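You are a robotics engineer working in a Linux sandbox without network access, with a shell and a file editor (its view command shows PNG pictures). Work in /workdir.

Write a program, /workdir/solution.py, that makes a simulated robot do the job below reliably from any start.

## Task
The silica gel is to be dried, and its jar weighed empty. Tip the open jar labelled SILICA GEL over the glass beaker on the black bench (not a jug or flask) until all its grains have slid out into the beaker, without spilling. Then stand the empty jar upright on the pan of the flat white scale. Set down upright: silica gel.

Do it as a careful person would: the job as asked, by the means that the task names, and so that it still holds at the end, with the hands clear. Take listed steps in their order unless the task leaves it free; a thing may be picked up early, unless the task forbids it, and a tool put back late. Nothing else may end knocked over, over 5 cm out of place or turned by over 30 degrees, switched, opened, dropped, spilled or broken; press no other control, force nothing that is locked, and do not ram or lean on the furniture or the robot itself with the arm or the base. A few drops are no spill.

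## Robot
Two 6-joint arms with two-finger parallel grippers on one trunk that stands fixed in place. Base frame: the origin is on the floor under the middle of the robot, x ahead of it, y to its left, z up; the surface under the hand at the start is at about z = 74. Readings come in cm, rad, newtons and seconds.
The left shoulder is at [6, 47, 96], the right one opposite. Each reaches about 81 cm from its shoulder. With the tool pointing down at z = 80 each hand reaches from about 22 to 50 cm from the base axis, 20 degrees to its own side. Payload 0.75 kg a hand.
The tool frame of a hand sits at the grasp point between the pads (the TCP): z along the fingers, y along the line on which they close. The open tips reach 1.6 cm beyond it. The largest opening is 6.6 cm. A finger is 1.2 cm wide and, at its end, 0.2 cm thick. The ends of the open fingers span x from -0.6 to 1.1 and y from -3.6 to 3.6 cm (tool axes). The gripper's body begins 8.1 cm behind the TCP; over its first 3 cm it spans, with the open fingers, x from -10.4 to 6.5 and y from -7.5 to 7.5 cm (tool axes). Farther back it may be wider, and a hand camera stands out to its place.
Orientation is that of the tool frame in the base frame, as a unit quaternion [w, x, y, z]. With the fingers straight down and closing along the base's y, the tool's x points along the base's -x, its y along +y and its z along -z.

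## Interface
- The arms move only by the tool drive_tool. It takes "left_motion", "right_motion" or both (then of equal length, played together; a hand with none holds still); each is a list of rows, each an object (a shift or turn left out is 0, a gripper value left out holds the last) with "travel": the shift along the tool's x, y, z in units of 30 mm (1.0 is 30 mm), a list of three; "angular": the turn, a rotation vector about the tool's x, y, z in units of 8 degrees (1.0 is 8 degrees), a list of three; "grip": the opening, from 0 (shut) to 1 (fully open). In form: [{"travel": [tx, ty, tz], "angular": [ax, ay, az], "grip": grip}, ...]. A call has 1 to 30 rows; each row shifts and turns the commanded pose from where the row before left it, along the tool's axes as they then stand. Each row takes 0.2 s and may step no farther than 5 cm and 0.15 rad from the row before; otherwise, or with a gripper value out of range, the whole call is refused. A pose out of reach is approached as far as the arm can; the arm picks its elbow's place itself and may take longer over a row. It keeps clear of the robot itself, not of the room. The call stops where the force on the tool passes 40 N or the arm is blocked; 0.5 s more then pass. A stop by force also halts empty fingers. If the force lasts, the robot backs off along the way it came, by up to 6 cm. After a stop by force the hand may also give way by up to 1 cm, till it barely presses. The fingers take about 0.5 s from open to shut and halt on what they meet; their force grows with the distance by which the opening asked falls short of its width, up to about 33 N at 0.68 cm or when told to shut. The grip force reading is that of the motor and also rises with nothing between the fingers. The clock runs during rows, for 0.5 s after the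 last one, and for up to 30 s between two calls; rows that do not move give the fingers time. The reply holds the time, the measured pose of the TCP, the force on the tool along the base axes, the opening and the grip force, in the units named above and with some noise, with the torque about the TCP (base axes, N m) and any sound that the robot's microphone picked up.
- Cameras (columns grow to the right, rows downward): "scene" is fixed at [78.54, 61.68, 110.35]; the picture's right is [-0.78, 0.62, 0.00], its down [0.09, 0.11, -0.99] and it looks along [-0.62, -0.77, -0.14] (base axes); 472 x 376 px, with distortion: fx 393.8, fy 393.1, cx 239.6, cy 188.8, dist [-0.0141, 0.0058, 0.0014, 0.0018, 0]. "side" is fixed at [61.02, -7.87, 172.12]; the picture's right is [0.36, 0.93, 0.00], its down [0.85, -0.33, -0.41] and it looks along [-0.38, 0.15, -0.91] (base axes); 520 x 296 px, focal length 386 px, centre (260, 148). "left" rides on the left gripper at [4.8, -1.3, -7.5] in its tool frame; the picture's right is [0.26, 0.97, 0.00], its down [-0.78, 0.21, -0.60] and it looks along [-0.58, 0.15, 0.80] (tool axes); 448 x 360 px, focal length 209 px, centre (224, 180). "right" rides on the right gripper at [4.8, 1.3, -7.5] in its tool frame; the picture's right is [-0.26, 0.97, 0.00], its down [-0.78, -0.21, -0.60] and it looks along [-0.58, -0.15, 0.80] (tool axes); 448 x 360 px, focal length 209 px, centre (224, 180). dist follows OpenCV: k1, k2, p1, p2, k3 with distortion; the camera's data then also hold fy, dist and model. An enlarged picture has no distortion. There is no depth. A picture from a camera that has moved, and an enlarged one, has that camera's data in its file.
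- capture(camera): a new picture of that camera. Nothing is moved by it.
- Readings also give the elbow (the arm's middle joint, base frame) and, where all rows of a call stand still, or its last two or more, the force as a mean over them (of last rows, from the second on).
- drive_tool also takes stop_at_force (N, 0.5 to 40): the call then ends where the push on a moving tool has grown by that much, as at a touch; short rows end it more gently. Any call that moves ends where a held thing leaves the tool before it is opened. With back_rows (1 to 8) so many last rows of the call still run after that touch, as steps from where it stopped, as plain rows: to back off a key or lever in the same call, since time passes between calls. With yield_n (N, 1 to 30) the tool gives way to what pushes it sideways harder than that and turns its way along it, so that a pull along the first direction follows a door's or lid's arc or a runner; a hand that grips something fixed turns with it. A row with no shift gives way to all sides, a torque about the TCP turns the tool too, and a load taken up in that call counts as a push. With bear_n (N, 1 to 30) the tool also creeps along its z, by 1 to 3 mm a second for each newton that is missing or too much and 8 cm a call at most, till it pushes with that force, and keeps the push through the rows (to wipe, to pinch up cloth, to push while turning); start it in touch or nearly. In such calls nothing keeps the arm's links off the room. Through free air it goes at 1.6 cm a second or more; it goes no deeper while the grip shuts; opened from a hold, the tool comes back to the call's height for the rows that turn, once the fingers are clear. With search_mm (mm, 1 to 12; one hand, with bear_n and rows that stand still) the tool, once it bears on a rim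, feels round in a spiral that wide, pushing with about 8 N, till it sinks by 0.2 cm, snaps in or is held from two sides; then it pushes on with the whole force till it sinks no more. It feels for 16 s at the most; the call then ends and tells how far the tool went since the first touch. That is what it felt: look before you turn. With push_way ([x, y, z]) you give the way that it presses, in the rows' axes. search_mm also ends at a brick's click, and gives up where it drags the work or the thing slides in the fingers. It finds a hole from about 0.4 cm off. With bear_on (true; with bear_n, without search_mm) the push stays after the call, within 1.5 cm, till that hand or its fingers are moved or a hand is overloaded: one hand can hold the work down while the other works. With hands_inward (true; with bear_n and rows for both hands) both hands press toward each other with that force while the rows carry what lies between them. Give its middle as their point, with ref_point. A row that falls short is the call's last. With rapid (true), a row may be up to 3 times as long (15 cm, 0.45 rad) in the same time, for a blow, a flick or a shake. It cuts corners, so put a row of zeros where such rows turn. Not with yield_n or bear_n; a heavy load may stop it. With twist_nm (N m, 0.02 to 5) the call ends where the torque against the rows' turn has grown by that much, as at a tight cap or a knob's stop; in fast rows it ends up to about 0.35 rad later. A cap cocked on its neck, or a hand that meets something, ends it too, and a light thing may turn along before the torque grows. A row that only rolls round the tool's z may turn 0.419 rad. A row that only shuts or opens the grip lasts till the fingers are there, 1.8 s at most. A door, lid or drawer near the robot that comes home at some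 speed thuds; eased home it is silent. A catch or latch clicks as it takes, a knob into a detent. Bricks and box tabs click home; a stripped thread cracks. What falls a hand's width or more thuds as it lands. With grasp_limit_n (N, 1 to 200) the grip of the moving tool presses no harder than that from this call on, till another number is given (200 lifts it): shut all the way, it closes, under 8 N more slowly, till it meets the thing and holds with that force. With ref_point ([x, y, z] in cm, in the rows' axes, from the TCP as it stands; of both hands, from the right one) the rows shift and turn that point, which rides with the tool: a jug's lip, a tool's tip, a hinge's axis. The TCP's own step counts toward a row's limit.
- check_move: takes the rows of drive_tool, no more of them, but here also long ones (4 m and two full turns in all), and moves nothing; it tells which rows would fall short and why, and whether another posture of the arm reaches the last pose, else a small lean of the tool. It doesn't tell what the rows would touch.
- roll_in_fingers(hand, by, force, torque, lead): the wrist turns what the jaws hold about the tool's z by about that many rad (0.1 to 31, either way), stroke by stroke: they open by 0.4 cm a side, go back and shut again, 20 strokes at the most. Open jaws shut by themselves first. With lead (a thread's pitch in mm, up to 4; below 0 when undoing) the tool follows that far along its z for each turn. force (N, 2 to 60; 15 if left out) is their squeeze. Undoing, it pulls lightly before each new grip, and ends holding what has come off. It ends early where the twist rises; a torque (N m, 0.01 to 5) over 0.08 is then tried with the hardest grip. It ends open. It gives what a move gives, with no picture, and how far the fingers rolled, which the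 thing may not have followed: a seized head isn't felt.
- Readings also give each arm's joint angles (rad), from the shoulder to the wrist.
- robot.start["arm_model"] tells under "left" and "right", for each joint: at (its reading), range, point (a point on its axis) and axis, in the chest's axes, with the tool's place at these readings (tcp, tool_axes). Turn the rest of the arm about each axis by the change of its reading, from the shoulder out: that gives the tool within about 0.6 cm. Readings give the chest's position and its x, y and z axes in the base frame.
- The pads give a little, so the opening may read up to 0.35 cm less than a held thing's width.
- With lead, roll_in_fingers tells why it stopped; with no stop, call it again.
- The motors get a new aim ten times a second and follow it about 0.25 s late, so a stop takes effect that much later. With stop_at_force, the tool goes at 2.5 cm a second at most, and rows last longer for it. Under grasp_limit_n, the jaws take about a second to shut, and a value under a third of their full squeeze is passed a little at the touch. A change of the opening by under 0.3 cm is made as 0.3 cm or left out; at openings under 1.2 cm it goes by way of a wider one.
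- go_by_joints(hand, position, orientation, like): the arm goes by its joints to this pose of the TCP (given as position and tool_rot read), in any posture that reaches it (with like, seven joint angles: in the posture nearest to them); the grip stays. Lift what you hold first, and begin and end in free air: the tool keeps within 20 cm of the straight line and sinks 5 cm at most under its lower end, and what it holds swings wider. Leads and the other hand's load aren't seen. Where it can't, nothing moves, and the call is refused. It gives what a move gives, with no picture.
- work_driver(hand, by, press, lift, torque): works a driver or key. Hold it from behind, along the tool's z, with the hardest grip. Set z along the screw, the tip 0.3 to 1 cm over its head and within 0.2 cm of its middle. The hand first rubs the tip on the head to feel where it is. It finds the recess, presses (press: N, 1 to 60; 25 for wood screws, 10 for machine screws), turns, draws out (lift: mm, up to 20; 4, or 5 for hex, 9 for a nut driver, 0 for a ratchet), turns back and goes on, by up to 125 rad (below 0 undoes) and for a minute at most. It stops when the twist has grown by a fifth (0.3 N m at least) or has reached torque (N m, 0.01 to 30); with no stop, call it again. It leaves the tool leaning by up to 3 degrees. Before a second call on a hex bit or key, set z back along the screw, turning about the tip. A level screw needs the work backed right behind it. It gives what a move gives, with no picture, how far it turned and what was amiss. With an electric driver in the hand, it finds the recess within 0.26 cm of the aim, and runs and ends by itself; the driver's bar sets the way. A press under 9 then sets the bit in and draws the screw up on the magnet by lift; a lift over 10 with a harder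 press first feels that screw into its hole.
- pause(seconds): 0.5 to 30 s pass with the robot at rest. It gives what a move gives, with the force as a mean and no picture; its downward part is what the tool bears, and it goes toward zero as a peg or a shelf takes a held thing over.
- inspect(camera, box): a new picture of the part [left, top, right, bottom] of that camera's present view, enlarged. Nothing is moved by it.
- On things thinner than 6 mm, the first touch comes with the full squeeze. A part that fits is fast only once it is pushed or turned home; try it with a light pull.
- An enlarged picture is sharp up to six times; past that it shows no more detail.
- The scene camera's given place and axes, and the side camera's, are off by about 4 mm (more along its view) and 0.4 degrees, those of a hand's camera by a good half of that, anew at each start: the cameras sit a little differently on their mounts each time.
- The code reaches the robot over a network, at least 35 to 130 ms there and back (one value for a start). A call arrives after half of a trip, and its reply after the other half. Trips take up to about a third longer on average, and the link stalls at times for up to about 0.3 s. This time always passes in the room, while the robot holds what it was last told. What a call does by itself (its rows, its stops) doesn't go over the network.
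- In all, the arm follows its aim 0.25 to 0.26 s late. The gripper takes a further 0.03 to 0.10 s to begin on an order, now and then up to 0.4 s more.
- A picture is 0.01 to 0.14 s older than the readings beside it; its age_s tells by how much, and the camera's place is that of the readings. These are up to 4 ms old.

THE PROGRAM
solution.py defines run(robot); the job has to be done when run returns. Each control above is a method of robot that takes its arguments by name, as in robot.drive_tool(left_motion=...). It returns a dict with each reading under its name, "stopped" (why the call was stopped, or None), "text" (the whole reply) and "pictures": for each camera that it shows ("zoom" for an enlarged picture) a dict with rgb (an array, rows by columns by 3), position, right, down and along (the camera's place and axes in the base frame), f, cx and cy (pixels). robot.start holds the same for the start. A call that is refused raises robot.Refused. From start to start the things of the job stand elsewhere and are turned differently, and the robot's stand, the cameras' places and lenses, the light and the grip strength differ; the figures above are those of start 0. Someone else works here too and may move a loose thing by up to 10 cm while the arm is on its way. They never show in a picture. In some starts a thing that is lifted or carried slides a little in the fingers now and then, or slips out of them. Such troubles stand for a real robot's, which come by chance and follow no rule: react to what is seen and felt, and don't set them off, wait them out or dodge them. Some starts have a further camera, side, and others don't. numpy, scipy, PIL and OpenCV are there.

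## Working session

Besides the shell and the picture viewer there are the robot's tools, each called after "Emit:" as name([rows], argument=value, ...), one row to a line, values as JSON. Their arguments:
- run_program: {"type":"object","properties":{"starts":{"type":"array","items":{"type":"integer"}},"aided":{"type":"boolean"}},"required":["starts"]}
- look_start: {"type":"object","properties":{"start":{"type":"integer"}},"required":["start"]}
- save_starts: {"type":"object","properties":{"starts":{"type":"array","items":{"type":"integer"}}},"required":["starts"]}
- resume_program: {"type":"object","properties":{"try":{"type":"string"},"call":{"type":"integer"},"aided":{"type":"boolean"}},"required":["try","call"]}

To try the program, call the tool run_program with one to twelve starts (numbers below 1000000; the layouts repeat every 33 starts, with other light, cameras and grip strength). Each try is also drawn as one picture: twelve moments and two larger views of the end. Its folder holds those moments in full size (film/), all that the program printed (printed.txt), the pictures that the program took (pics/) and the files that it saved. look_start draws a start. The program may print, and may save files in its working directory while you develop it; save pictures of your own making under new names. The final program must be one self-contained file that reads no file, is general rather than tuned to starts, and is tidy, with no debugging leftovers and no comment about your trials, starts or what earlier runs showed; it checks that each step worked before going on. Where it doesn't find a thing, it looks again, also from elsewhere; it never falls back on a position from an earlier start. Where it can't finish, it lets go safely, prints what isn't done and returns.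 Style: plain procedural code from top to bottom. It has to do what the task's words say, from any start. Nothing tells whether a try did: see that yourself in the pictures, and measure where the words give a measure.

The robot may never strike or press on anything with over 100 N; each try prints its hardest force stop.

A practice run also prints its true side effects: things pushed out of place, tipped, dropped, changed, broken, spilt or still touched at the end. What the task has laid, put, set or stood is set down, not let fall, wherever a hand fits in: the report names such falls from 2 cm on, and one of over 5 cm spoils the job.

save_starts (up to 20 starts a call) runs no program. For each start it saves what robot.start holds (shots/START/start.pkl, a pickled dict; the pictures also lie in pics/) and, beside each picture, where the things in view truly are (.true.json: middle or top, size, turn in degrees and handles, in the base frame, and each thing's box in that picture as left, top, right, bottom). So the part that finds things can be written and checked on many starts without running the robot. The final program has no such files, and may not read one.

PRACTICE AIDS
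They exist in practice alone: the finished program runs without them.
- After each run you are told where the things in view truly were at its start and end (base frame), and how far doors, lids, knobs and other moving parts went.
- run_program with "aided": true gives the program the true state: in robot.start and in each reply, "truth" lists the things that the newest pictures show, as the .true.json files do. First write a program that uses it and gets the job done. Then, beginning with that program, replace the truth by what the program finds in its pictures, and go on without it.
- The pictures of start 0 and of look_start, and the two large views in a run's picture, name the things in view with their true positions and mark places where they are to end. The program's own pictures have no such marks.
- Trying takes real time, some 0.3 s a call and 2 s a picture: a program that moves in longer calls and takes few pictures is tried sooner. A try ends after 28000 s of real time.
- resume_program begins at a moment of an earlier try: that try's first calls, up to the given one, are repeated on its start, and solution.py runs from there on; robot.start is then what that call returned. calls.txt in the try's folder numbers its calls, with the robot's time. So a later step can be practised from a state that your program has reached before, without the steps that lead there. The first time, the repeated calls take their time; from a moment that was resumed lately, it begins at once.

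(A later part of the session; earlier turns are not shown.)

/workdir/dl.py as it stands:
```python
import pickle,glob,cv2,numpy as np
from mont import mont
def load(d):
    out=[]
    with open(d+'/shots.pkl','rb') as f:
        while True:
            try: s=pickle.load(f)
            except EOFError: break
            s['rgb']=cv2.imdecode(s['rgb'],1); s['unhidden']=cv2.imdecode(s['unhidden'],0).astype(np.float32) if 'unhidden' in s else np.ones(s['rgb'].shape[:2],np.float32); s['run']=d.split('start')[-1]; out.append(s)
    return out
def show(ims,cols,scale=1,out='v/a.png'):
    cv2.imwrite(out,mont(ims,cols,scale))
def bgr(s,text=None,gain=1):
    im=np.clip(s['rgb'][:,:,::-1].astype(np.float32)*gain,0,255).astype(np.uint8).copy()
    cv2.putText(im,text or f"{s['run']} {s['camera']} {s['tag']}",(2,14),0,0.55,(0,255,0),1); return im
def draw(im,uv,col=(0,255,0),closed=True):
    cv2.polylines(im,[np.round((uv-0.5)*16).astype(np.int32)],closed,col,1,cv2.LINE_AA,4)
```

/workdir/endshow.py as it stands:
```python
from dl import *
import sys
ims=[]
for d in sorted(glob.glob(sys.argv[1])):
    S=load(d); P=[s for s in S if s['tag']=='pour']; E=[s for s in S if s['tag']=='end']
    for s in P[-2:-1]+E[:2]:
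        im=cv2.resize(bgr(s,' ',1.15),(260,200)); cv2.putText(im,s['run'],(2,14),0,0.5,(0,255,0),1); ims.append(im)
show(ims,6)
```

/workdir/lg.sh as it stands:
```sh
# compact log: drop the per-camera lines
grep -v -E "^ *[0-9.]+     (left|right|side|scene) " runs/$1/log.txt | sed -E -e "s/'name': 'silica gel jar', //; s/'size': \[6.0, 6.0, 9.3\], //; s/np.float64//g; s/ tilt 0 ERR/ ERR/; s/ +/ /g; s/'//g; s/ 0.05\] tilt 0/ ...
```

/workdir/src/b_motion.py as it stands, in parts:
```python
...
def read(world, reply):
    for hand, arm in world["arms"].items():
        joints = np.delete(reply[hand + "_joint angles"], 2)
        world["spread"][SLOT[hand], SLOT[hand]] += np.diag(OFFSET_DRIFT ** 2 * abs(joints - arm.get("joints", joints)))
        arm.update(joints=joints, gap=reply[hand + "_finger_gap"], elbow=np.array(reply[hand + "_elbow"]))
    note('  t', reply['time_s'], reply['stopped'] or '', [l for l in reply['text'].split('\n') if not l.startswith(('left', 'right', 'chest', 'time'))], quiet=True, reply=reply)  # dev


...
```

```bash
cd /workdir; sh lg.sh 023_start1555 170 | head -150
```

```text
 4.6 SEARCH jar
 4.6 = jar 2.48 [48.8 3.36 78.65] ERR [-0.1 0.26]
 4.6 SEARCH beaker
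 4.6 = beaker 2.09 [44.08 18.07 78.75] ERR [0.18 0.17]
 4.6 scale [ 30.5 -16.5] 0.0 0.63 true [30.5, -17.0, 74.9]
 11.6 = jar 2.59 [48.86 3.17 78.65] ERR [-0.04 0.07]
 11.6 = beaker 2.31 [44.11 17.94 78.75] ERR [0.21 0.04]
 15.6 = jar 2.72 [48.74 3.37 78.65] ERR [-0.16 0.27]
 15.6 = beaker 1.54 [44.05 18.13 78.75] ERR [0.15 0.23]
 15.6 grip left [26. 55.] 4.63 True offsets [ 0.81 0.23 0.01 -2.66 0.3 -0.78]
 21.7 way in (6.0, 10.0) True [ 0.07 0.04 -0.04] [ 1.16 0.74 1.41 1.86 -1.08 -1.09] [0.4, -2.8, 5.5]
 21.7 = jar 2.77 [48.69 3.42 78.65] ERR [-0.21 0.32]
 21.7 = beaker 0.8 [43.99 18.17 78.75] ERR [0.09 0.27]
 24.7 way in (4.5, 6.5) True [-0. -0.08 -0.11] [ 1.14 0.85 1.36 1.84 -1.08 -1.06] [-4.2, 8.4, -1.3]
 24.7 = jar 2.78 [48.67 3.43 78.65] ERR [-0.23 0.33]
 24.7 = beaker 0.79 [43.96 18.18 78.75] ERR [0.06 0.28]
 28.8 way in (3.3, 1.5) True [-0.08 0.1 -0.12] [ 1.12 0.97 1.3 1.8 -1.06 -0.99] [-8.7, 15.7, 6.8]
 31.1 way in (0.0, 0.0) True [ 0.03 -0.12 -0.05] [ 1.06 1.06 1.16 1.82 -1.06 -1.04] [-8.8, 17.3, 8.0]
 32.6 gap 5.7 {centre: [48.9, 2.9, 78.7], yaw: 88.0, tilt: 0, foot_top_z: [74.0, 83.3]}
 36.6 = held 0.73 [40.33 2. 98.95] tilt 3 ERR [-2.27 -0.1 8.45] tilt 23 in hand [-6.66 -0. -5.95] [28.17 -0.74]
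 46.6 = held 0.0 [46.05 20.99 94.77] tilt 1 ERR [-1.35 0.89 8.67] tilt 23 in hand [-6.66 -0. -5.95] [28.17 -0.74]
 46.6 goal None
 49.9 = held 0.78 [46.12 21.51 86.77] tilt 7 ERR [-1.18 1.31 0.97] tilt 23 in hand [ 0.16 0.11 -2.78] [34.98 -1.07]
 49.9 goal {place: array([48., 30., 74.]), pitch: (0.610491291513649), foot: array([6.46, 0.25, 1.63]), lean: (0.0), swerve: (-0.0), merit: (1.7)}
 52.2 scale [ 30.5 -16.5] 0.0 0.83 true [30.5, -17.0, 74.9]
 52.2 SURPRISED beaker [(right, (0.66), 44, array([41.13, 18.46, 83.91]))]
 52.2 = beaker 0.0 [44.07 18.02 78.75] ERR [ 2.97 -1.08]
 52.2 SEARCH beaker
 52.2 = beaker 0.65 [41.53 19.78 78.75] ERR [0.43 0.68]
 56.2 down 6.0 [-0.05 0.13 -0.02] [-11.4, 2.7, 5.8] [77.9, 89.1] 16
 56.2 = held 2.42 [48.79 29.47 83.68] tilt 11 ERR [-0.41 0.47 0.18] tilt 16 in hand [ 1.15 0.05 -1.71] [44.98 -0.88]
 59.0 down 5.25 [-0.16 -0.1 -0.43] [-1.5, -1.5, -12.4] [78.2, 88.3] 6
 60.8 down 4.5 [-0.06 0.12 -0.13] [-0.1, 1.2, 5.5] [77.6, 87.7] 6
 61.8 down 3.75 [-0.17 -0.02 -0.15] [-2.8, 1.0, 6.4] [76.9, 87.0] 6
 62.7 down 3.0 [-0.15 -0.04 -0.16] [-0.8, 0.0, 6.6] [76.2, 86.3] 6
 63.7 down 2.25 [-0.15 0.06 -0.19] [-2.6, 2.5, 6.3] [75.5, 85.5] 5
 63.7 = held 1.69 [48.08 29.91 80.7 ] tilt 4 ERR [-0.12 0.31 0.2 ] tilt 5 in hand [ 1.12 0.04 -1.64] [49.34 -1.04]
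 65.6 down 1.5 [ 0.08 -0.05 0.05] [-13.0, 4.3, 3.8] [75.1, 84.7] 3
 66.8 down 0.75 [-0.03 -0.07 0.04] [-3.5, 0.4, 4.2] [74.4, 84.0] 2
 67.7 down 0.0 [ 0.06 -0.01 0.29] [1.5, -1.4, 8.5] [74.0, 83.5] 2
 68.7 down -0.75 [ 0.34 -0.04 0.93] [-3.8, 1.3, 14.9] [73.9, 83.5] 2
 70.7 open [ 0.23 -0.1 -0.02] {centre: [48.3, 29.8, 78.6], yaw: 43.0, tilt: 0, foot_top_z: [74.0, 83.3]}
 75.1 left {centre: [48.3, 29.8, 78.6], yaw: 43.0, tilt: 0, foot_top_z: [74.0, 83.3]}
 77.0 = jar 1.61 [48.31 29.82 78.65] ERR [0.01 0.02]
 77.0 SEARCH beaker
 77.0 = beaker 2.27 [41.12 19.38 78.75] ERR [0.02 0.28]
 77.0 scale [ 30. -16.5] 0.0 0.63 true [30.5, -17.0, 74.9]
 81.6 = jar 1.86 [48.13 29.92 78.65] ERR [-0.17 0.12]
 81.6 = beaker 2.31 [40.99 19.31 78.75] ERR [-0.11 0.21]
 81.6 grip left [45. -0.] 0.24 False offsets [ 0.98 -0.15 -0.07 -2.72 0.86 -0.29]
 85.3 way in (6.0, 10.0) True [ 0.03 0.01 -0.02] [ 0.37 0.02 2.45 0.07 -0.13 -0.01] [1.7, 0.3, 8.4]
 85.3 = jar 1.9 [48.13 29.95 78.65] ERR [-0.17 0.15]
 85.3 = beaker 1.38 [40.98 19.32 78.75] ERR [-0.12 0.22]
 88.0 way in (4.5, 6.5) True [ 0. 0.04 -0.13] [ 0.36 0.18 2.42 0.02 -0.25 0.06] [-1.7, -1.5, -10.1]
 88.0 = jar 1.9 [48.09 29.95 78.65] ERR [-0.21 0.15]
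 88.0 = beaker 0.71 [40.97 19.32 78.75] ERR [-0.13 0.22]
 92.0 way in (3.3, 1.5) True [ 0.13 -0.17 0.09] [ 0.37 0.38 2.38 0.04 -0.41 0. ] [3.1, -2.6, 6.3]
 94.3 way in (0.0, 0.0) True [-0.07 -0.19 -0.07] [ 0.37 0.48 2.25 0.04 -0.38 0.02] [-9.5, 3.1, 7.8]
 95.3 gap 5.83 {centre: [48.3, 29.7, 78.7], yaw: 43.0, tilt: 0, foot_top_z: [74.0, 83.3]}
 99.5 = held 2.74 [42.66 32.25 94.46] tilt 1 ERR [-0.14 0.05 0.06] tilt 1 in hand [-2.56 0.02 -2.44] [46.91 0.17]
 99.5 goal {place: array([44., 30., 74.]), pitch: (0.8187778382219513), foot: array([ 2.7 , -0. , 3.19]), lean: (0.0), swerve: (-0.2617993877991494), merit: (1.655)}
 99.5 refused
104.8 scale [ 30. -16.5] 0.0 0.84 true [30.5, -17.0, 74.9]
104.8 = beaker 1.34 [40.93 19.35 78.75] ERR [-0.17 0.25]
108.3 down 6.0 [-0.01 -0.06 0.01] [-10.1, 5.2, 4.2] [79.8, 89.4] 2
108.3 = held 1.86 [44.14 29.94 84.73] tilt 2 ERR [-0.06 -0.06 0.13] tilt 2 in hand [-2.79 0.08 -2.41] [47.13 -0.24]
111.1 down 5.25 [-0.33 0.16 -0.41] [0.8, -1.1, 6.4] [78.6, 88.2] 3
112.1 down 4.5 [ 0.01 -0.07 0.12] [-9.4, 3.1, 6.1] [78.3, 88.0] 3
113.0 down 3.75 [0.05 0.04 0.02] [-11.0, 1.3, 5.8] [77.6, 87.1] 2
114.7 down 3.0 [-0.09 0.03 -0.03] [1.5, -0.4, 6.1] [76.7, 86.3] 2
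115.7 down 2.25 [-0.02 -0.15 0.03] [-10.1, 2.0, 7.7] [76.0, 85.6] 2
115.7 = held 1.84 [43.82 29.93 80.85] tilt 1 ERR [-0.18 0.13 0.05] tilt 2 in hand [-2.62 0.05 -2.46] [46.75 -0.54]
117.8 down 1.5 [0.03 0.04 0.07] [-9.9, 2.1, 7.0] [75.4, 84.9] 2
118.8 down 0.75 [ 0.02 -0.12 0.04] [-9.5, 1.6, 8.2] [74.6, 84.1] 2
120.1 down 0.0 [-0.02 -0. 0.14] [2.8, -1.5, 7.0] [74.0, 83.4] 2
121.0 down -0.75 [ 0.39 -0.16 0.84] [-11.9, 4.4, 16.6] [74.0, 83.4] 1
122.8 open [ 0.24 0. -0.1 ] {centre: [44.8, 29.7, 78.6], yaw: 25.0, tilt: 0, foot_top_z: [74.0, 83.3]}
127.2 left {centre: [44.8, 29.7, 78.6], yaw: 25.0, tilt: 0, foot_top_z: [74.0, 83.3]}
130.8 = jar 1.56 [44.49 29.88 78.65] ERR [-0.31 0.18]
130.8 = beaker 2.33 [40.96 19.37 78.75] ERR [-0.14 0.27]
130.8 scale [ 30. -16.5] 0.0 0.63 true [30.5, -17.0, 74.9]
135.1 = jar 1.85 [44.51 29.91 78.65] ERR [-0.29 0.21]
135.1 = beaker 2.23 [40.98 19.34 78.75] ERR [-0.12 0.24]
135.1 grip left [26. 15.] 4.4 True offsets [ 0.89 0.04 -0.01 -2.57 0.72 0.28]
140.7 way in (6.0, 10.0) True [-0.16 -0.11 -0.25] [ 0.69 0.11 2.68 0.7 -0.82 -0.26] [-2.1, -1.1, 6.4]
140.7 = jar 1.87 [44.57 29.96 78.65] ERR [-0.23 0.26]
140.7 = beaker 1.46 [40.98 19.34 78.75] ERR [-0.12 0.24]
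143.9 way in (4.5, 6.5) True [ 0.16 0.29 -0.09] [ 0.64 0.3 2.63 0.59 -0.94 -0.13] [-5.1, 6.7, 10.6]
143.9 = jar 1.89 [44.54 29.97 78.65] ERR [-0.26 0.27]
143.9 = beaker 1.49 [40.96 19.35 78.75] ERR [-0.14 0.25]
147.5 way in (3.3, 1.5) True [0.11 0.11 0.03] [ 0.63 0.55 2.55 0.53 -1.1 -0.03] [3.4, -3.4, -1.4]
149.9 way in (0.0, 0.0) True [ 0.03 0.29 -0.22] [ 0.58 0.62 2.43 0.52 -1.04 -0.06] [-3.8, 1.1, 2.2]
151.4 gap 5.78 {centre: [45.0, 30.1, 78.7], yaw: 25.0, tilt: 0, foot_top_z: [74.0, 83.4]}
155.2 = held 2.6 [38.12 31.14 91.72] tilt 7 ERR [-0.28 0.34 0.12] tilt 10 in hand [-0.48 0.14 -1.2 ] [34.1 1.27]
159.7 down 6.0 [-0.11 -0.02 0.02] [-11.6, 1.8, 4.6] [79.7, 89.4] 4
159.7 = held 1.8 [44.62 29.93 84.61] tilt 4 ERR [-0.08 0.13 0.01] tilt 4 in hand [-0.45 0.21 -1.2 ] [37.68 2.29]
161.9 down 5.25 [-0.06 -0.08 -0.04] [-11.3, 3.7, 3.6] [79.0, 88.7] 3
162.9 down 4.5 [ 0.06 -0.12 0.04] [-9.7, 2.5, 6.7] [78.3, 88.1] 3
164.3 down 3.75 [-0.08 0.08 -0.13] [3.0, -0.5, 6.9] [77.4, 87.1] 3
165.3 down 3.0 [ 0.09 -0.02 0.01] [-8.1, 1.2, 7.0] [76.8, 86.5] 3
166.5 down 2.25 [-0.07 0.04 -0.04] [3.4, -0.9, 6.6] [76.0, 85.7] 3
166.5 = held 1.84 [44.68 30.1 80.85] tilt 3 ERR [-0.02 0.1 -0.05] tilt 3 in hand [-0.53 0.27 -1.16] [38.79 3. ]
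168.8 down 1.5 [-0.12 -0.02 -0.14] [-10.2, 4.6, 6.1] [75.2, 84.9] 4
169.8 down 0.75 [-0. -0.02 0.02] [-9.5, 1.3, 8.5] [74.6, 84.3] 4
170.8 down 0.0 [ 0.03 -0.13 0.06] [-9.5, 3.1, 8.7] [73.9, 83.6] 3
171.7 down -0.75 [ 0.46 -0.25 0.82] [-10.8, 1.1, 17.3] [73.9, 83.5] 2
173.7 open [ 0.36 -0.04 0.03] {centre: [45.1, 29.7, 78.6], yaw: -2.0, tilt: 0, foot_top_z: [74.0, 83.3]}
178.1 left {centre: [45.1, 29.7, 78.6], yaw: -2.0, tilt: 0, foot_top_z: [74.0, 83.3]}
182.1 = jar 1.56 [44.89 29.81 78.65] ERR [-0.21 0.11]
182.1 = beaker 2.32 [41.02 19.33 78.75] ERR [-0.08 0.23]
182.1 scale [ 30.5 -16.5] 0.0 0.61 true [30.5, -17.0, 74.9]
186.7 = jar 1.87 [44.85 29.84 78.65] ERR [-0.25 0.14]
186.7 = beaker 2.24 [41.01 19.35 78.75] ERR [-0.09 0.25]
186.7 grip left [26. 15.] 4.31 True offsets [ 0.91 0.16 0.02 -2.62 0.75 0.62]
191.5 way in (6.0, 10.0) True [-0.07 0.04 0.08] [ 0.68 0.1 2.67 0.7 -0.82 -0.25] [3.0, -0.3, 8.3]
191.5 = jar 1.86 [44.8 29.87 78.65] ERR [-0.3 0.17]
191.5 = beaker 1.47 [41. 19.35 78.75] ERR [-0.1 0.25]
194.0 way in (4.5, 6.5) True [ 0.1 -0.01 0. ] [ 0.65 0.3 2.62 0.6 -0.93 -0.13] [-7.5, 3.9, 9.9]
194.0 = jar 1.9 [44.77 29.88 78.65] ERR [-0.33 0.18]
194.0 = beaker 1.5 [40.98 19.36 78.75] ERR [-0.12 0.26]
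197.2 way in (3.3, 1.5) True [ 0.07 -0.07 -0.07] [ 0.63 0.55 2.54 0.53 -1.09 -0.04] [-5.8, 1.9, 11.0]
199.8 way in (0.0, 0.0) True [0.06 0.09 0.01] [ 0.58 0.62 2.42 0.52 -1.04 -0.07] [-3.5, 2.5, -3.5]
201.2 gap 5.75 {centre: [45.2, 29.7, 78.7], yaw: -2.0, tilt: 0, foot_top_z: [74.0, 83.4]}
205.5 t 205.5 stopped in row 16 (left hand): the held thing left the tool; the commanded pose is now the measured one [stopped in row 16 (left hand): the held thing left 
211.3 SEARCH jar
211.3 = jar 0.88 [41.45 30.26 78.65] ERR [-0.25 0.26]
211.3 = jar 0.87 [41.45 30.28 78.65] ERR [-0.25 0.28]
221.1 SEARCH jar
221.1 = jar 0.89 [41.41 30.1 78.65] ERR [-0.29 0.1]
221.1 = jar 0.89 [41.44 30.21 78.65] ERR [-0.26 0.21]
234.5 SEARCH jar
234.5 = jar 0.71 [40.56 31.03 78.65] ERR [-1.14 1.03]
234.5 = jar 0.71 [40.58 30.93 78.65] ERR [-1.12 0.93]
248.4 SEARCH jar
248.4 = jar 1.55 [41.4 29.51 78.65] ERR [-0.3 -0.49]
248.4 = jar 1.55 [41.42 29.58 78.65] ERR [-0.28 -0.42]
248.4 = beaker 1.45 [40.97 19.35 78.75] ERR [-0.13 0.25]
248.4 scale [ 30. -16.5] 0.0 0.85 true [30.5, -17.0, 74.9]
259.3 = jar 1.81 [41.39 30.02 78.65] ERR [-0.31 0.02]
259.3 = beaker 1.45 [40.98 19.35 78.75] ERR [-0.12 0.25]
259.3 grip left [26. -0.] 5.32 True offsets [ 1.08 0.14 -0.04 -2.65 0.82 0.27]
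265.1 way in (6.0, 10.0) True [-0.06 0.22 -0.3 ] [ 0.42 0.03 2.83 0.04 -0.84 0.02] [2.6, -0.9, 10.4]
265.1 = jar 1.86 [41.41 30.07 78.65] ERR [-0.29 0.07]
265.1 = beaker 1.44 [40.98 19.35 78.75] ERR [-0.12 0.25]
268.1 way in (4.5, 6.5) True [ 0.03 -0.08 -0.03] [ 0.43 0.26 2.77 0.06 -1.02 -0.02] [-5.0, 4.9, 6.5]
268.1 = jar 1.88 [41.42 30.08 78.65] ERR [-0.28 0.08]
268.1 = beaker 1.45 [40.98 19.35 78.75] ERR [-0.12 0.25]
271.3 way in (3.3, 1.5) True [ 0.04 0.01 -0.02] [ 0.42 0.54 2.68 0.04 -1.21 -0.01] [-5.1, 0.6, 12.9]
272.9 way in (0.0, 0.0) True [-0.02 0.04 -0.14] [ 0.43 0.62 2.56 0.05 -1.16 -0.01] [-5.6, 4.9, 10.2]
274.4 gap 5.7 {centre: [41.8, 30.0, 78.6], yaw: -5.0, tilt: 0, foot_top_z: [74.0, 83.3]}
```

```bash
cd /workdir; python3 endshow.py 'runs/023_*'; ls runs/023_start1555; cat runs/023_start1555/printed.txt
```

```text
calls.txt
film
film.png
log.txt
pics
printed.txt
room130.npy
room182.npy
room248.npy
room294.npy
room390.npy
room4.npy
room77.npy
shots.pkl
solution.py
The jar sits badly in the fingers and is put back.
The jar sits badly in the fingers and is put back.
The jar has slipped out of the fingers.
The jar sits badly in the fingers and is put back.
Done: the gel is poured and the jar stands on the scale.
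```

```bash
cd /workdir; sh lg.sh 023_start1555 170 | sed -n 150,215p
```

```text
274.4 gap 5.7 {centre: [41.8, 30.0, 78.6], yaw: -5.0, tilt: 0, foot_top_z: [74.0, 83.3]}
276.8 t 276.8 stopped in row 7 (left hand): the held thing left the tool; the commanded pose is now the measured one [stopped in row 7 (left hand): the held thing left th
276.8 = held 0.0 [41.34 30.11 85.32] tilt 1 ERR [-0.06 -0.09 5.12] tilt 24 in hand [-3.13 0. -1.54] [26.08 0. ]
278.6 down 6.0 [ 0.15 -0.14 0.65] [0.6, -2.7, 6.5] [74.3, 85.9] 26
278.6 = held 0.0 [41.57 29.95 85.3 ] tilt 1 ERR [-0.23 -0.05 5.2 ] tilt 26 in hand [-3.13 0. -1.54] [26.08 0. ]
280.8 down 5.25 [ 0.34 -0.11 0.47] [-9.9, 2.4, 11.3] [73.4, 84.8] 23
282.0 down 4.5 [ 0.5 -0.24 1.25] [-5.6, 5.6, 25.3] [73.4, 84.8] 22
282.0 = held 0.0 [41.91 29.85 84.4 ] tilt 2 ERR [ 0.11 -0.15 5.3 ] tilt 22 in hand [-3.13 0. -1.54] [26.08 0. ]
284.4 t 284.4 stopped in row 4 (left hand): the force on the tool passed its limit at 40 N (the readings are from after the stop); the commanded pose is now the measured 
284.4 down 3.75 [ 0.77 -0.46 1.75] [-0.5, 1.8, -6.5] [73.5, 84.7] 21
284.4 = held 0.0 [42.18 29.63 84.15] tilt 3 ERR [ 0.18 -0.27 5.05] tilt 21 in hand [-3.13 0. -1.54] [26.08 0. ]
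286.7 t 286.7 [stops so far: 1, the hardest at 40 N]
287.7 t 287.7 [stops so far: 1, the hardest at 40 N]
287.7 open [-0.01 -0. -0.18] {centre: [43.6, 29.3, 78.6], yaw: -8.0, tilt: 0, foot_top_z: [74.0, 83.3]}
292.0 t 292.0 [stops so far: 1, the hardest at 40 N]
292.0 left {centre: [43.6, 29.3, 78.6], yaw: -8.0, tilt: 0, foot_top_z: [74.0, 83.3]}
294.5 t 294.5 [stops so far: 1, the hardest at 40 N]
294.5 = jar 0.89 [43.27 29.34 78.65] ERR [-0.33 0.04]
294.5 = beaker 2.2 [40.97 19.35 78.75] ERR [-0.13 0.25]
294.5 scale [ 30. -16.5] 0.0 0.63 true [30.5, -17.0, 74.9]
298.4 t 298.4 [stops so far: 1, the hardest at 40 N]
298.4 = jar 1.85 [43.29 29.43 78.65] ERR [-0.31 0.13]
298.4 = beaker 1.41 [40.96 19.36 78.75] ERR [-0.14 0.26]
298.4 grip left [26. 15.] 4.14 True offsets [ 1.07 0.04 0.07 -2.79 0.72 0.36]
301.7 t 301.7 [stops so far: 1, the hardest at 40 N]
303.1 t 303.1 [stops so far: 1, the hardest at 40 N]
303.1 way in (6.0, 10.0) True [-0.01 0.03 0.05] [ 0.72 0.08 2.71 0.7 -0.84 -0.24] [3.4, -0.8, 8.7]
303.1 = jar 1.84 [43.28 29.46 78.65] ERR [-0.32 0.16]
303.1 = beaker 1.41 [40.95 19.36 78.75] ERR [-0.15 0.26]
305.5 t 305.5 [stops so far: 1, the hardest at 40 N]
305.5 way in (4.5, 6.5) True [-0.03 -0.09 0.03] [ 0.69 0.28 2.66 0.6 -0.96 -0.12] [-7.1, 4.0, 10.2]
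305.5 = jar 1.9 [43.26 29.46 78.65] ERR [-0.34 0.16]
305.5 = beaker 1.4 [40.94 19.36 78.75] ERR [-0.16 0.26]
308.7 t 308.7 [stops so far: 1, the hardest at 40 N]
308.7 way in (3.3, 1.5) True [0.08 0.02 0.04] [ 0.67 0.54 2.58 0.54 -1.11 -0.02] [-5.3, 2.1, 11.0]
310.3 t 310.3 [stops so far: 1, the hardest at 40 N]
311.3 t 311.3 [stops so far: 1, the hardest at 40 N]
311.3 way in (0.0, 0.0) True [ 0.09 -0.05 0.01] [ 0.61 0.62 2.45 0.52 -1.07 -0.04] [-3.2, 4.0, -2.1]
312.8 t 312.8 [stops so far: 1, the hardest at 40 N]
312.8 gap 5.72 {centre: [43.7, 29.3, 78.7], yaw: -8.0, tilt: 0, foot_top_z: [74.0, 83.4]}
316.5 t 316.5 [stops so far: 1, the hardest at 40 N]
316.5 = held 2.79 [37.42 30.57 94.48] tilt 1 ERR [-0.18 0.07 0.08] tilt 0 in hand [-3.08 0. -1.42] [27.22 0.77]
319.3 t 319.3 [stops so far: 1, the hardest at 40 N]
319.3 = held 2.87 [42.61 22.34 93.95] tilt 2 ERR [-0.19 0.14 -0.05] tilt 2 in hand [-3.03 0.05 -1.52] [26.53 0.62]
319.3 = beaker 1.36 [40.92 19.38 78.75] ERR [-0.18 0.28]
322.1 t 322.1 [stops so far: 1, the hardest at 40 N]
322.1 grain area 5.43
323.1 t 323.1 [stops so far: 1, the hardest at 40 N]
323.1 = held 2.86 [42.9 22.25 94.17] tilt 1 ERR [-0.3 0.05 -0.03] tilt 1 in hand [-3.08 0.01 -1.5 ] [26.38 0.6 ]
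323.1 = beaker 1.39 [40.91 19.38 78.75] ERR [-0.19 0.28]
331.2 t 331.2 [stops so far: 1, the hardest at 40 N]
331.9 t 331.9 [stops so far: 1, the hardest at 40 N]
331.9 tip 92.0 0.6 True 0 [-0.03 -0.17 -0.03] [ 0.78 0.33 2.38 0.05 -0.88 1.72] room 1.29
331.9 = held - [39.33 13.66 89.96] tilt 91 ERR [-0.27 0.16 -0.04] tilt 91 in hand [-3.08 0.01 -1.5 ] [26.38 0.6 ]
331.9 = held 1.89 [39.3 13.61 89.88] tilt 91 ERR [-0.3 0.11 -0.12] tilt 91 in hand [-2.96 -0. -1.42] [25.09 0.32]
331.9 = beaker 0.75 [40.93 19.38 78.75] ERR [-0.17 0.28]
336.6 t 336.6 [stops so far: 1, the hardest at 40 N]
336.6 tip 110.0 0.71 True 0 [ 0.04 -0.02 0.2 ] [ 0.75 0.36 2.39 0.05 -1.01 2.06] room 1.25
336.6 = held - [40.13 14.64 90.14] tilt 111 ERR [-0.27 0.14 -0.06] tilt 110 in hand [-2.96 -0. -1.42] [25.09 0.32]
336.6 = held 1.88 [40.09 14.7 90.14] tilt 111 ERR [-0.31 0.2 -0.06] tilt 110 in hand [-2.89 -0.01 -1.47] [24.52 0.38]
336.6 = beaker 0.75 [40.96 19.39 78.75] ERR [-0.14 0.29]
341.1 t 341.1 [stops so far: 1, the hardest at 40 N]
341.1 tip 130.0 0.83 True 0 [0.08 0.1 0.03] [ 0.71 0.41 2.41 0.04 -1.16 2.42] room 1.45
341.1 = held - [41. 16.18 90.24] tilt 130 ERR [-0.2 0.28 -0.06] tilt 129 in hand [-2.89 -0.01 -1.47] [24.52 0.38]
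341.1 = held 1.84 [41. 16.23 90.28] tilt 130 ERR [-0.2 0.33 -0.02] tilt 129 in hand [-2.83 -0.02 -1.52] [24.57 0.65]
346.1 t 346.1 [stops so far: 1, the hardest at 40 N]
```

View /workdir/v/a.png

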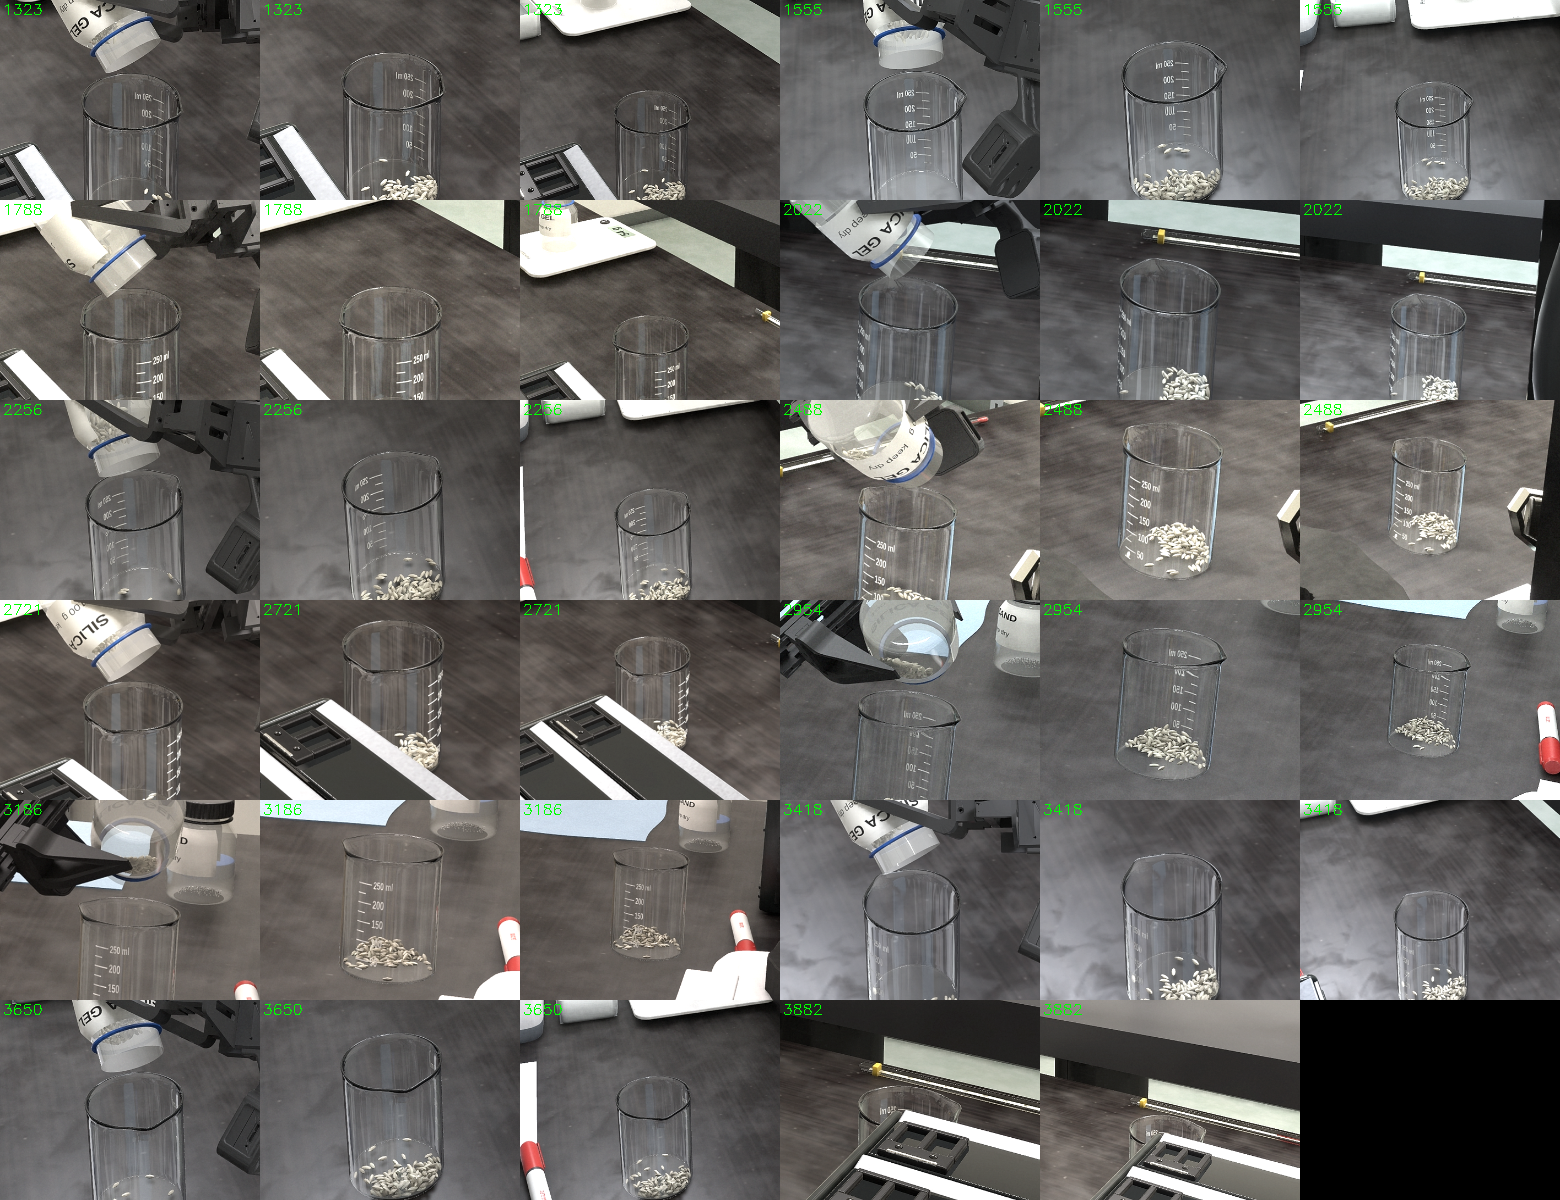

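```bash
cd /workdir; cat > t4.py <<'EOF'
import re,glob,numpy as np,sys
free=[];touch=[];held=[];own=[]
for d in sorted(glob.glob('runs/02[0-9]_*')):
    try: L=open(d+'/log.txt').read().split('\n')
    except: continue
    for l in L:
        m=re.match(r'\s*([\d.]+) down (\S+) \[(.*?)\] \[(.*?)\] \[(.*?)\] (\d+)',l)
        if m:
            e=[float(x) for x in m[3].split()]; f=[float(x) for x in m[4].split(',')]; z=float(m[5].split(',')[0]); up=float(m[2])
            (free if up>=0.75 and d[-4:]!='1555' else touch).append((e[2],f[2],up,d[5:]))
        m=re.match(r'\s*([\d.]+)\s+= held ([\d.]+) .*ERR \[(.*?)\]',l)
        if m and float(m[2])<1.3: print(d,l[:170])
F=np.array([x[:3] for x in free]); print(len(F),'free short pct',np.percentile(F[:,0],[0,1,50,99,100]),'Fz',np.percentile(F[:,1],[0,1,50,90,99,100]))
print([ (a,b,c) for a,b,c,d in touch if a>0.6])
EOF
python3 t4.py; grep -c -E "slipped|badly" runs/0[12]*/printed.txt | grep -v ":0"
```

```text
runs/022_start31 124.1   = held 0.92 [45.91 11.69 90.17] tilt 131 ERR [ 0.01 -0.21  0.27] tilt 129 in hand [-2.97  0.08 -1.55] [22.94 -0.32]
runs/023_start1555  36.6   = held 0.73 [40.33  2.   98.95] tilt 3 ERR [-2.27 -0.1   8.45] tilt 23 in hand [-6.66 -0.   -5.95] [28.17 -0.74]
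runs/023_start1555  46.6   = held 0.0 [46.05 20.99 94.77] tilt 1 ERR [-1.35  0.89  8.67] tilt 23 in hand [-6.66 -0.   -5.95] [28.17 -0.74]
runs/023_start1555  49.9   = held 0.78 [46.12 21.51 86.77] tilt 7 ERR [-1.18  1.31  0.97] tilt 23 in hand [ 0.16  0.11 -2.78] [34.98 -1.07]
runs/023_start1555 276.8   = held 0.0 [41.34 30.11 85.32] tilt 1 ERR [-0.06 -0.09  5.12] tilt 24 in hand [-3.13  0.   -1.54] [26.08  0.  ]
runs/023_start1555 278.6   = held 0.0 [41.57 29.95 85.3 ] tilt 1 ERR [-0.23 -0.05  5.2 ] tilt 26 in hand [-3.13  0.   -1.54] [26.08  0.  ]
runs/023_start1555 282.0   = held 0.0 [41.91 29.85 84.4 ] tilt 2 ERR [ 0.11 -0.15  5.3 ] tilt 22 in hand [-3.13  0.   -1.54] [26.08  0.  ]
runs/023_start1555 284.4   = held 0.0 [42.18 29.63 84.15] tilt 3 ERR [ 0.18 -0.27  5.05] tilt 21 in hand [-3.13  0.   -1.54] [26.08  0.  ]
runs/023_start2954  51.5   = held 0.94 [43.25 11.52 90.  ] tilt 92 ERR [ 0.15 -0.08 -0.3 ] tilt 91 in hand [-2.8   0.01 -1.41] [24.74  0.12]
runs/023_start2954  55.7   = held 0.95 [43.87 12.54 89.84] tilt 110 ERR [-0.03 -0.06 -0.16] tilt 109 in hand [-2.76  0.03 -1.47] [23.23  0.22]
runs/023_start2954  60.0   = held 0.93 [44.6  13.79 90.62] tilt 131 ERR [-0.2  -0.11  0.22] tilt 128 in hand [-2.43  0.05 -1.51] [20.85  0.27]
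runs/023_start3186  86.0   = held 0.95 [46.38 18.73 89.98] tilt 92 ERR [ 0.08 -0.17 -0.12] tilt 92 in hand [-3.16 -0.   -1.48] [26.56  0.18]
runs/023_start3186  90.4   = held 0.95 [47.   19.73 89.76] tilt 110 ERR [ 0.2  -0.17 -0.34] tilt 109 in hand [-3.32 -0.02 -1.47] [27.32  0.14]
runs/023_start3186  94.9   = held 0.94 [47.29 20.96 90.37] tilt 131 ERR [ 0.09 -0.34 -0.23] tilt 131 in hand [-3.16 -0.03 -1.56] [26.56  0.26]
208 free short pct [-0.39   -0.3486 -0.01    0.7744  1.17  ] Fz [-10.     -8.479   5.5     7.7     9.672  10.9  ]
[(0.79, 9.3, -0.75), (0.96, 9.3, -0.75), (0.72, 9.9, -0.75), (0.83, 8.5, -0.75), (0.63, 8.9, -0.75), (1.48, 11.2, -1.5), (1.32, 24.1, -1.5), (1.08, 12.3, -0.75), (1.4, 19.3, -0.75), (0.86, 10.9, -0.75), (0.77, 10.7, -0.75), (1.06, 10.0, -0.75), (0.63, 14.9, -0.75), (1.35, 20.1, -1.5), (0.76, 11.1, -0.75), (0.76, 9.6, -0.75), (0.76, 10.0, -0.75), (0.93, 14.9, -0.75), (0.84, 16.6, -0.75), (0.82, 17.3, -0.75), (0.65, 6.5, 6.0), (1.25, 25.3, 4.5), (1.75, -6.5, 3.75), (0.79, 11.6, -0.75), (1.18, 12.0, -1.5), (0.68, 10.5, -0.75), (1.59, 12.8, -1.5), (0.79, 11.1, -0.75), (0.71, 9.3, -0.75), (0.62, 10.5, -0.75), (1.42, 13.0, -1.5), (0.75, 11.5, -0.75), (0.77, 10.9, -0.75), (0.73, 11.5, -0.75), (0.8, 11.7, -0.75), (0.8, 10.3, -0.75), (0.75, 10.7, -0.75)]
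runs/014_start16/printed.txt:1
runs/014_start27/printed.txt:1
runs/014_start31/printed.txt:1
runs/014_start7/printed.txt:2
runs/022_start10/printed.txt:4
runs/023_start1555/printed.txt:4
runs/023_start2022/printed.txt:1
runs/023_start3186/printed.txt:1
runs/023_start3418/printed.txt:1
```

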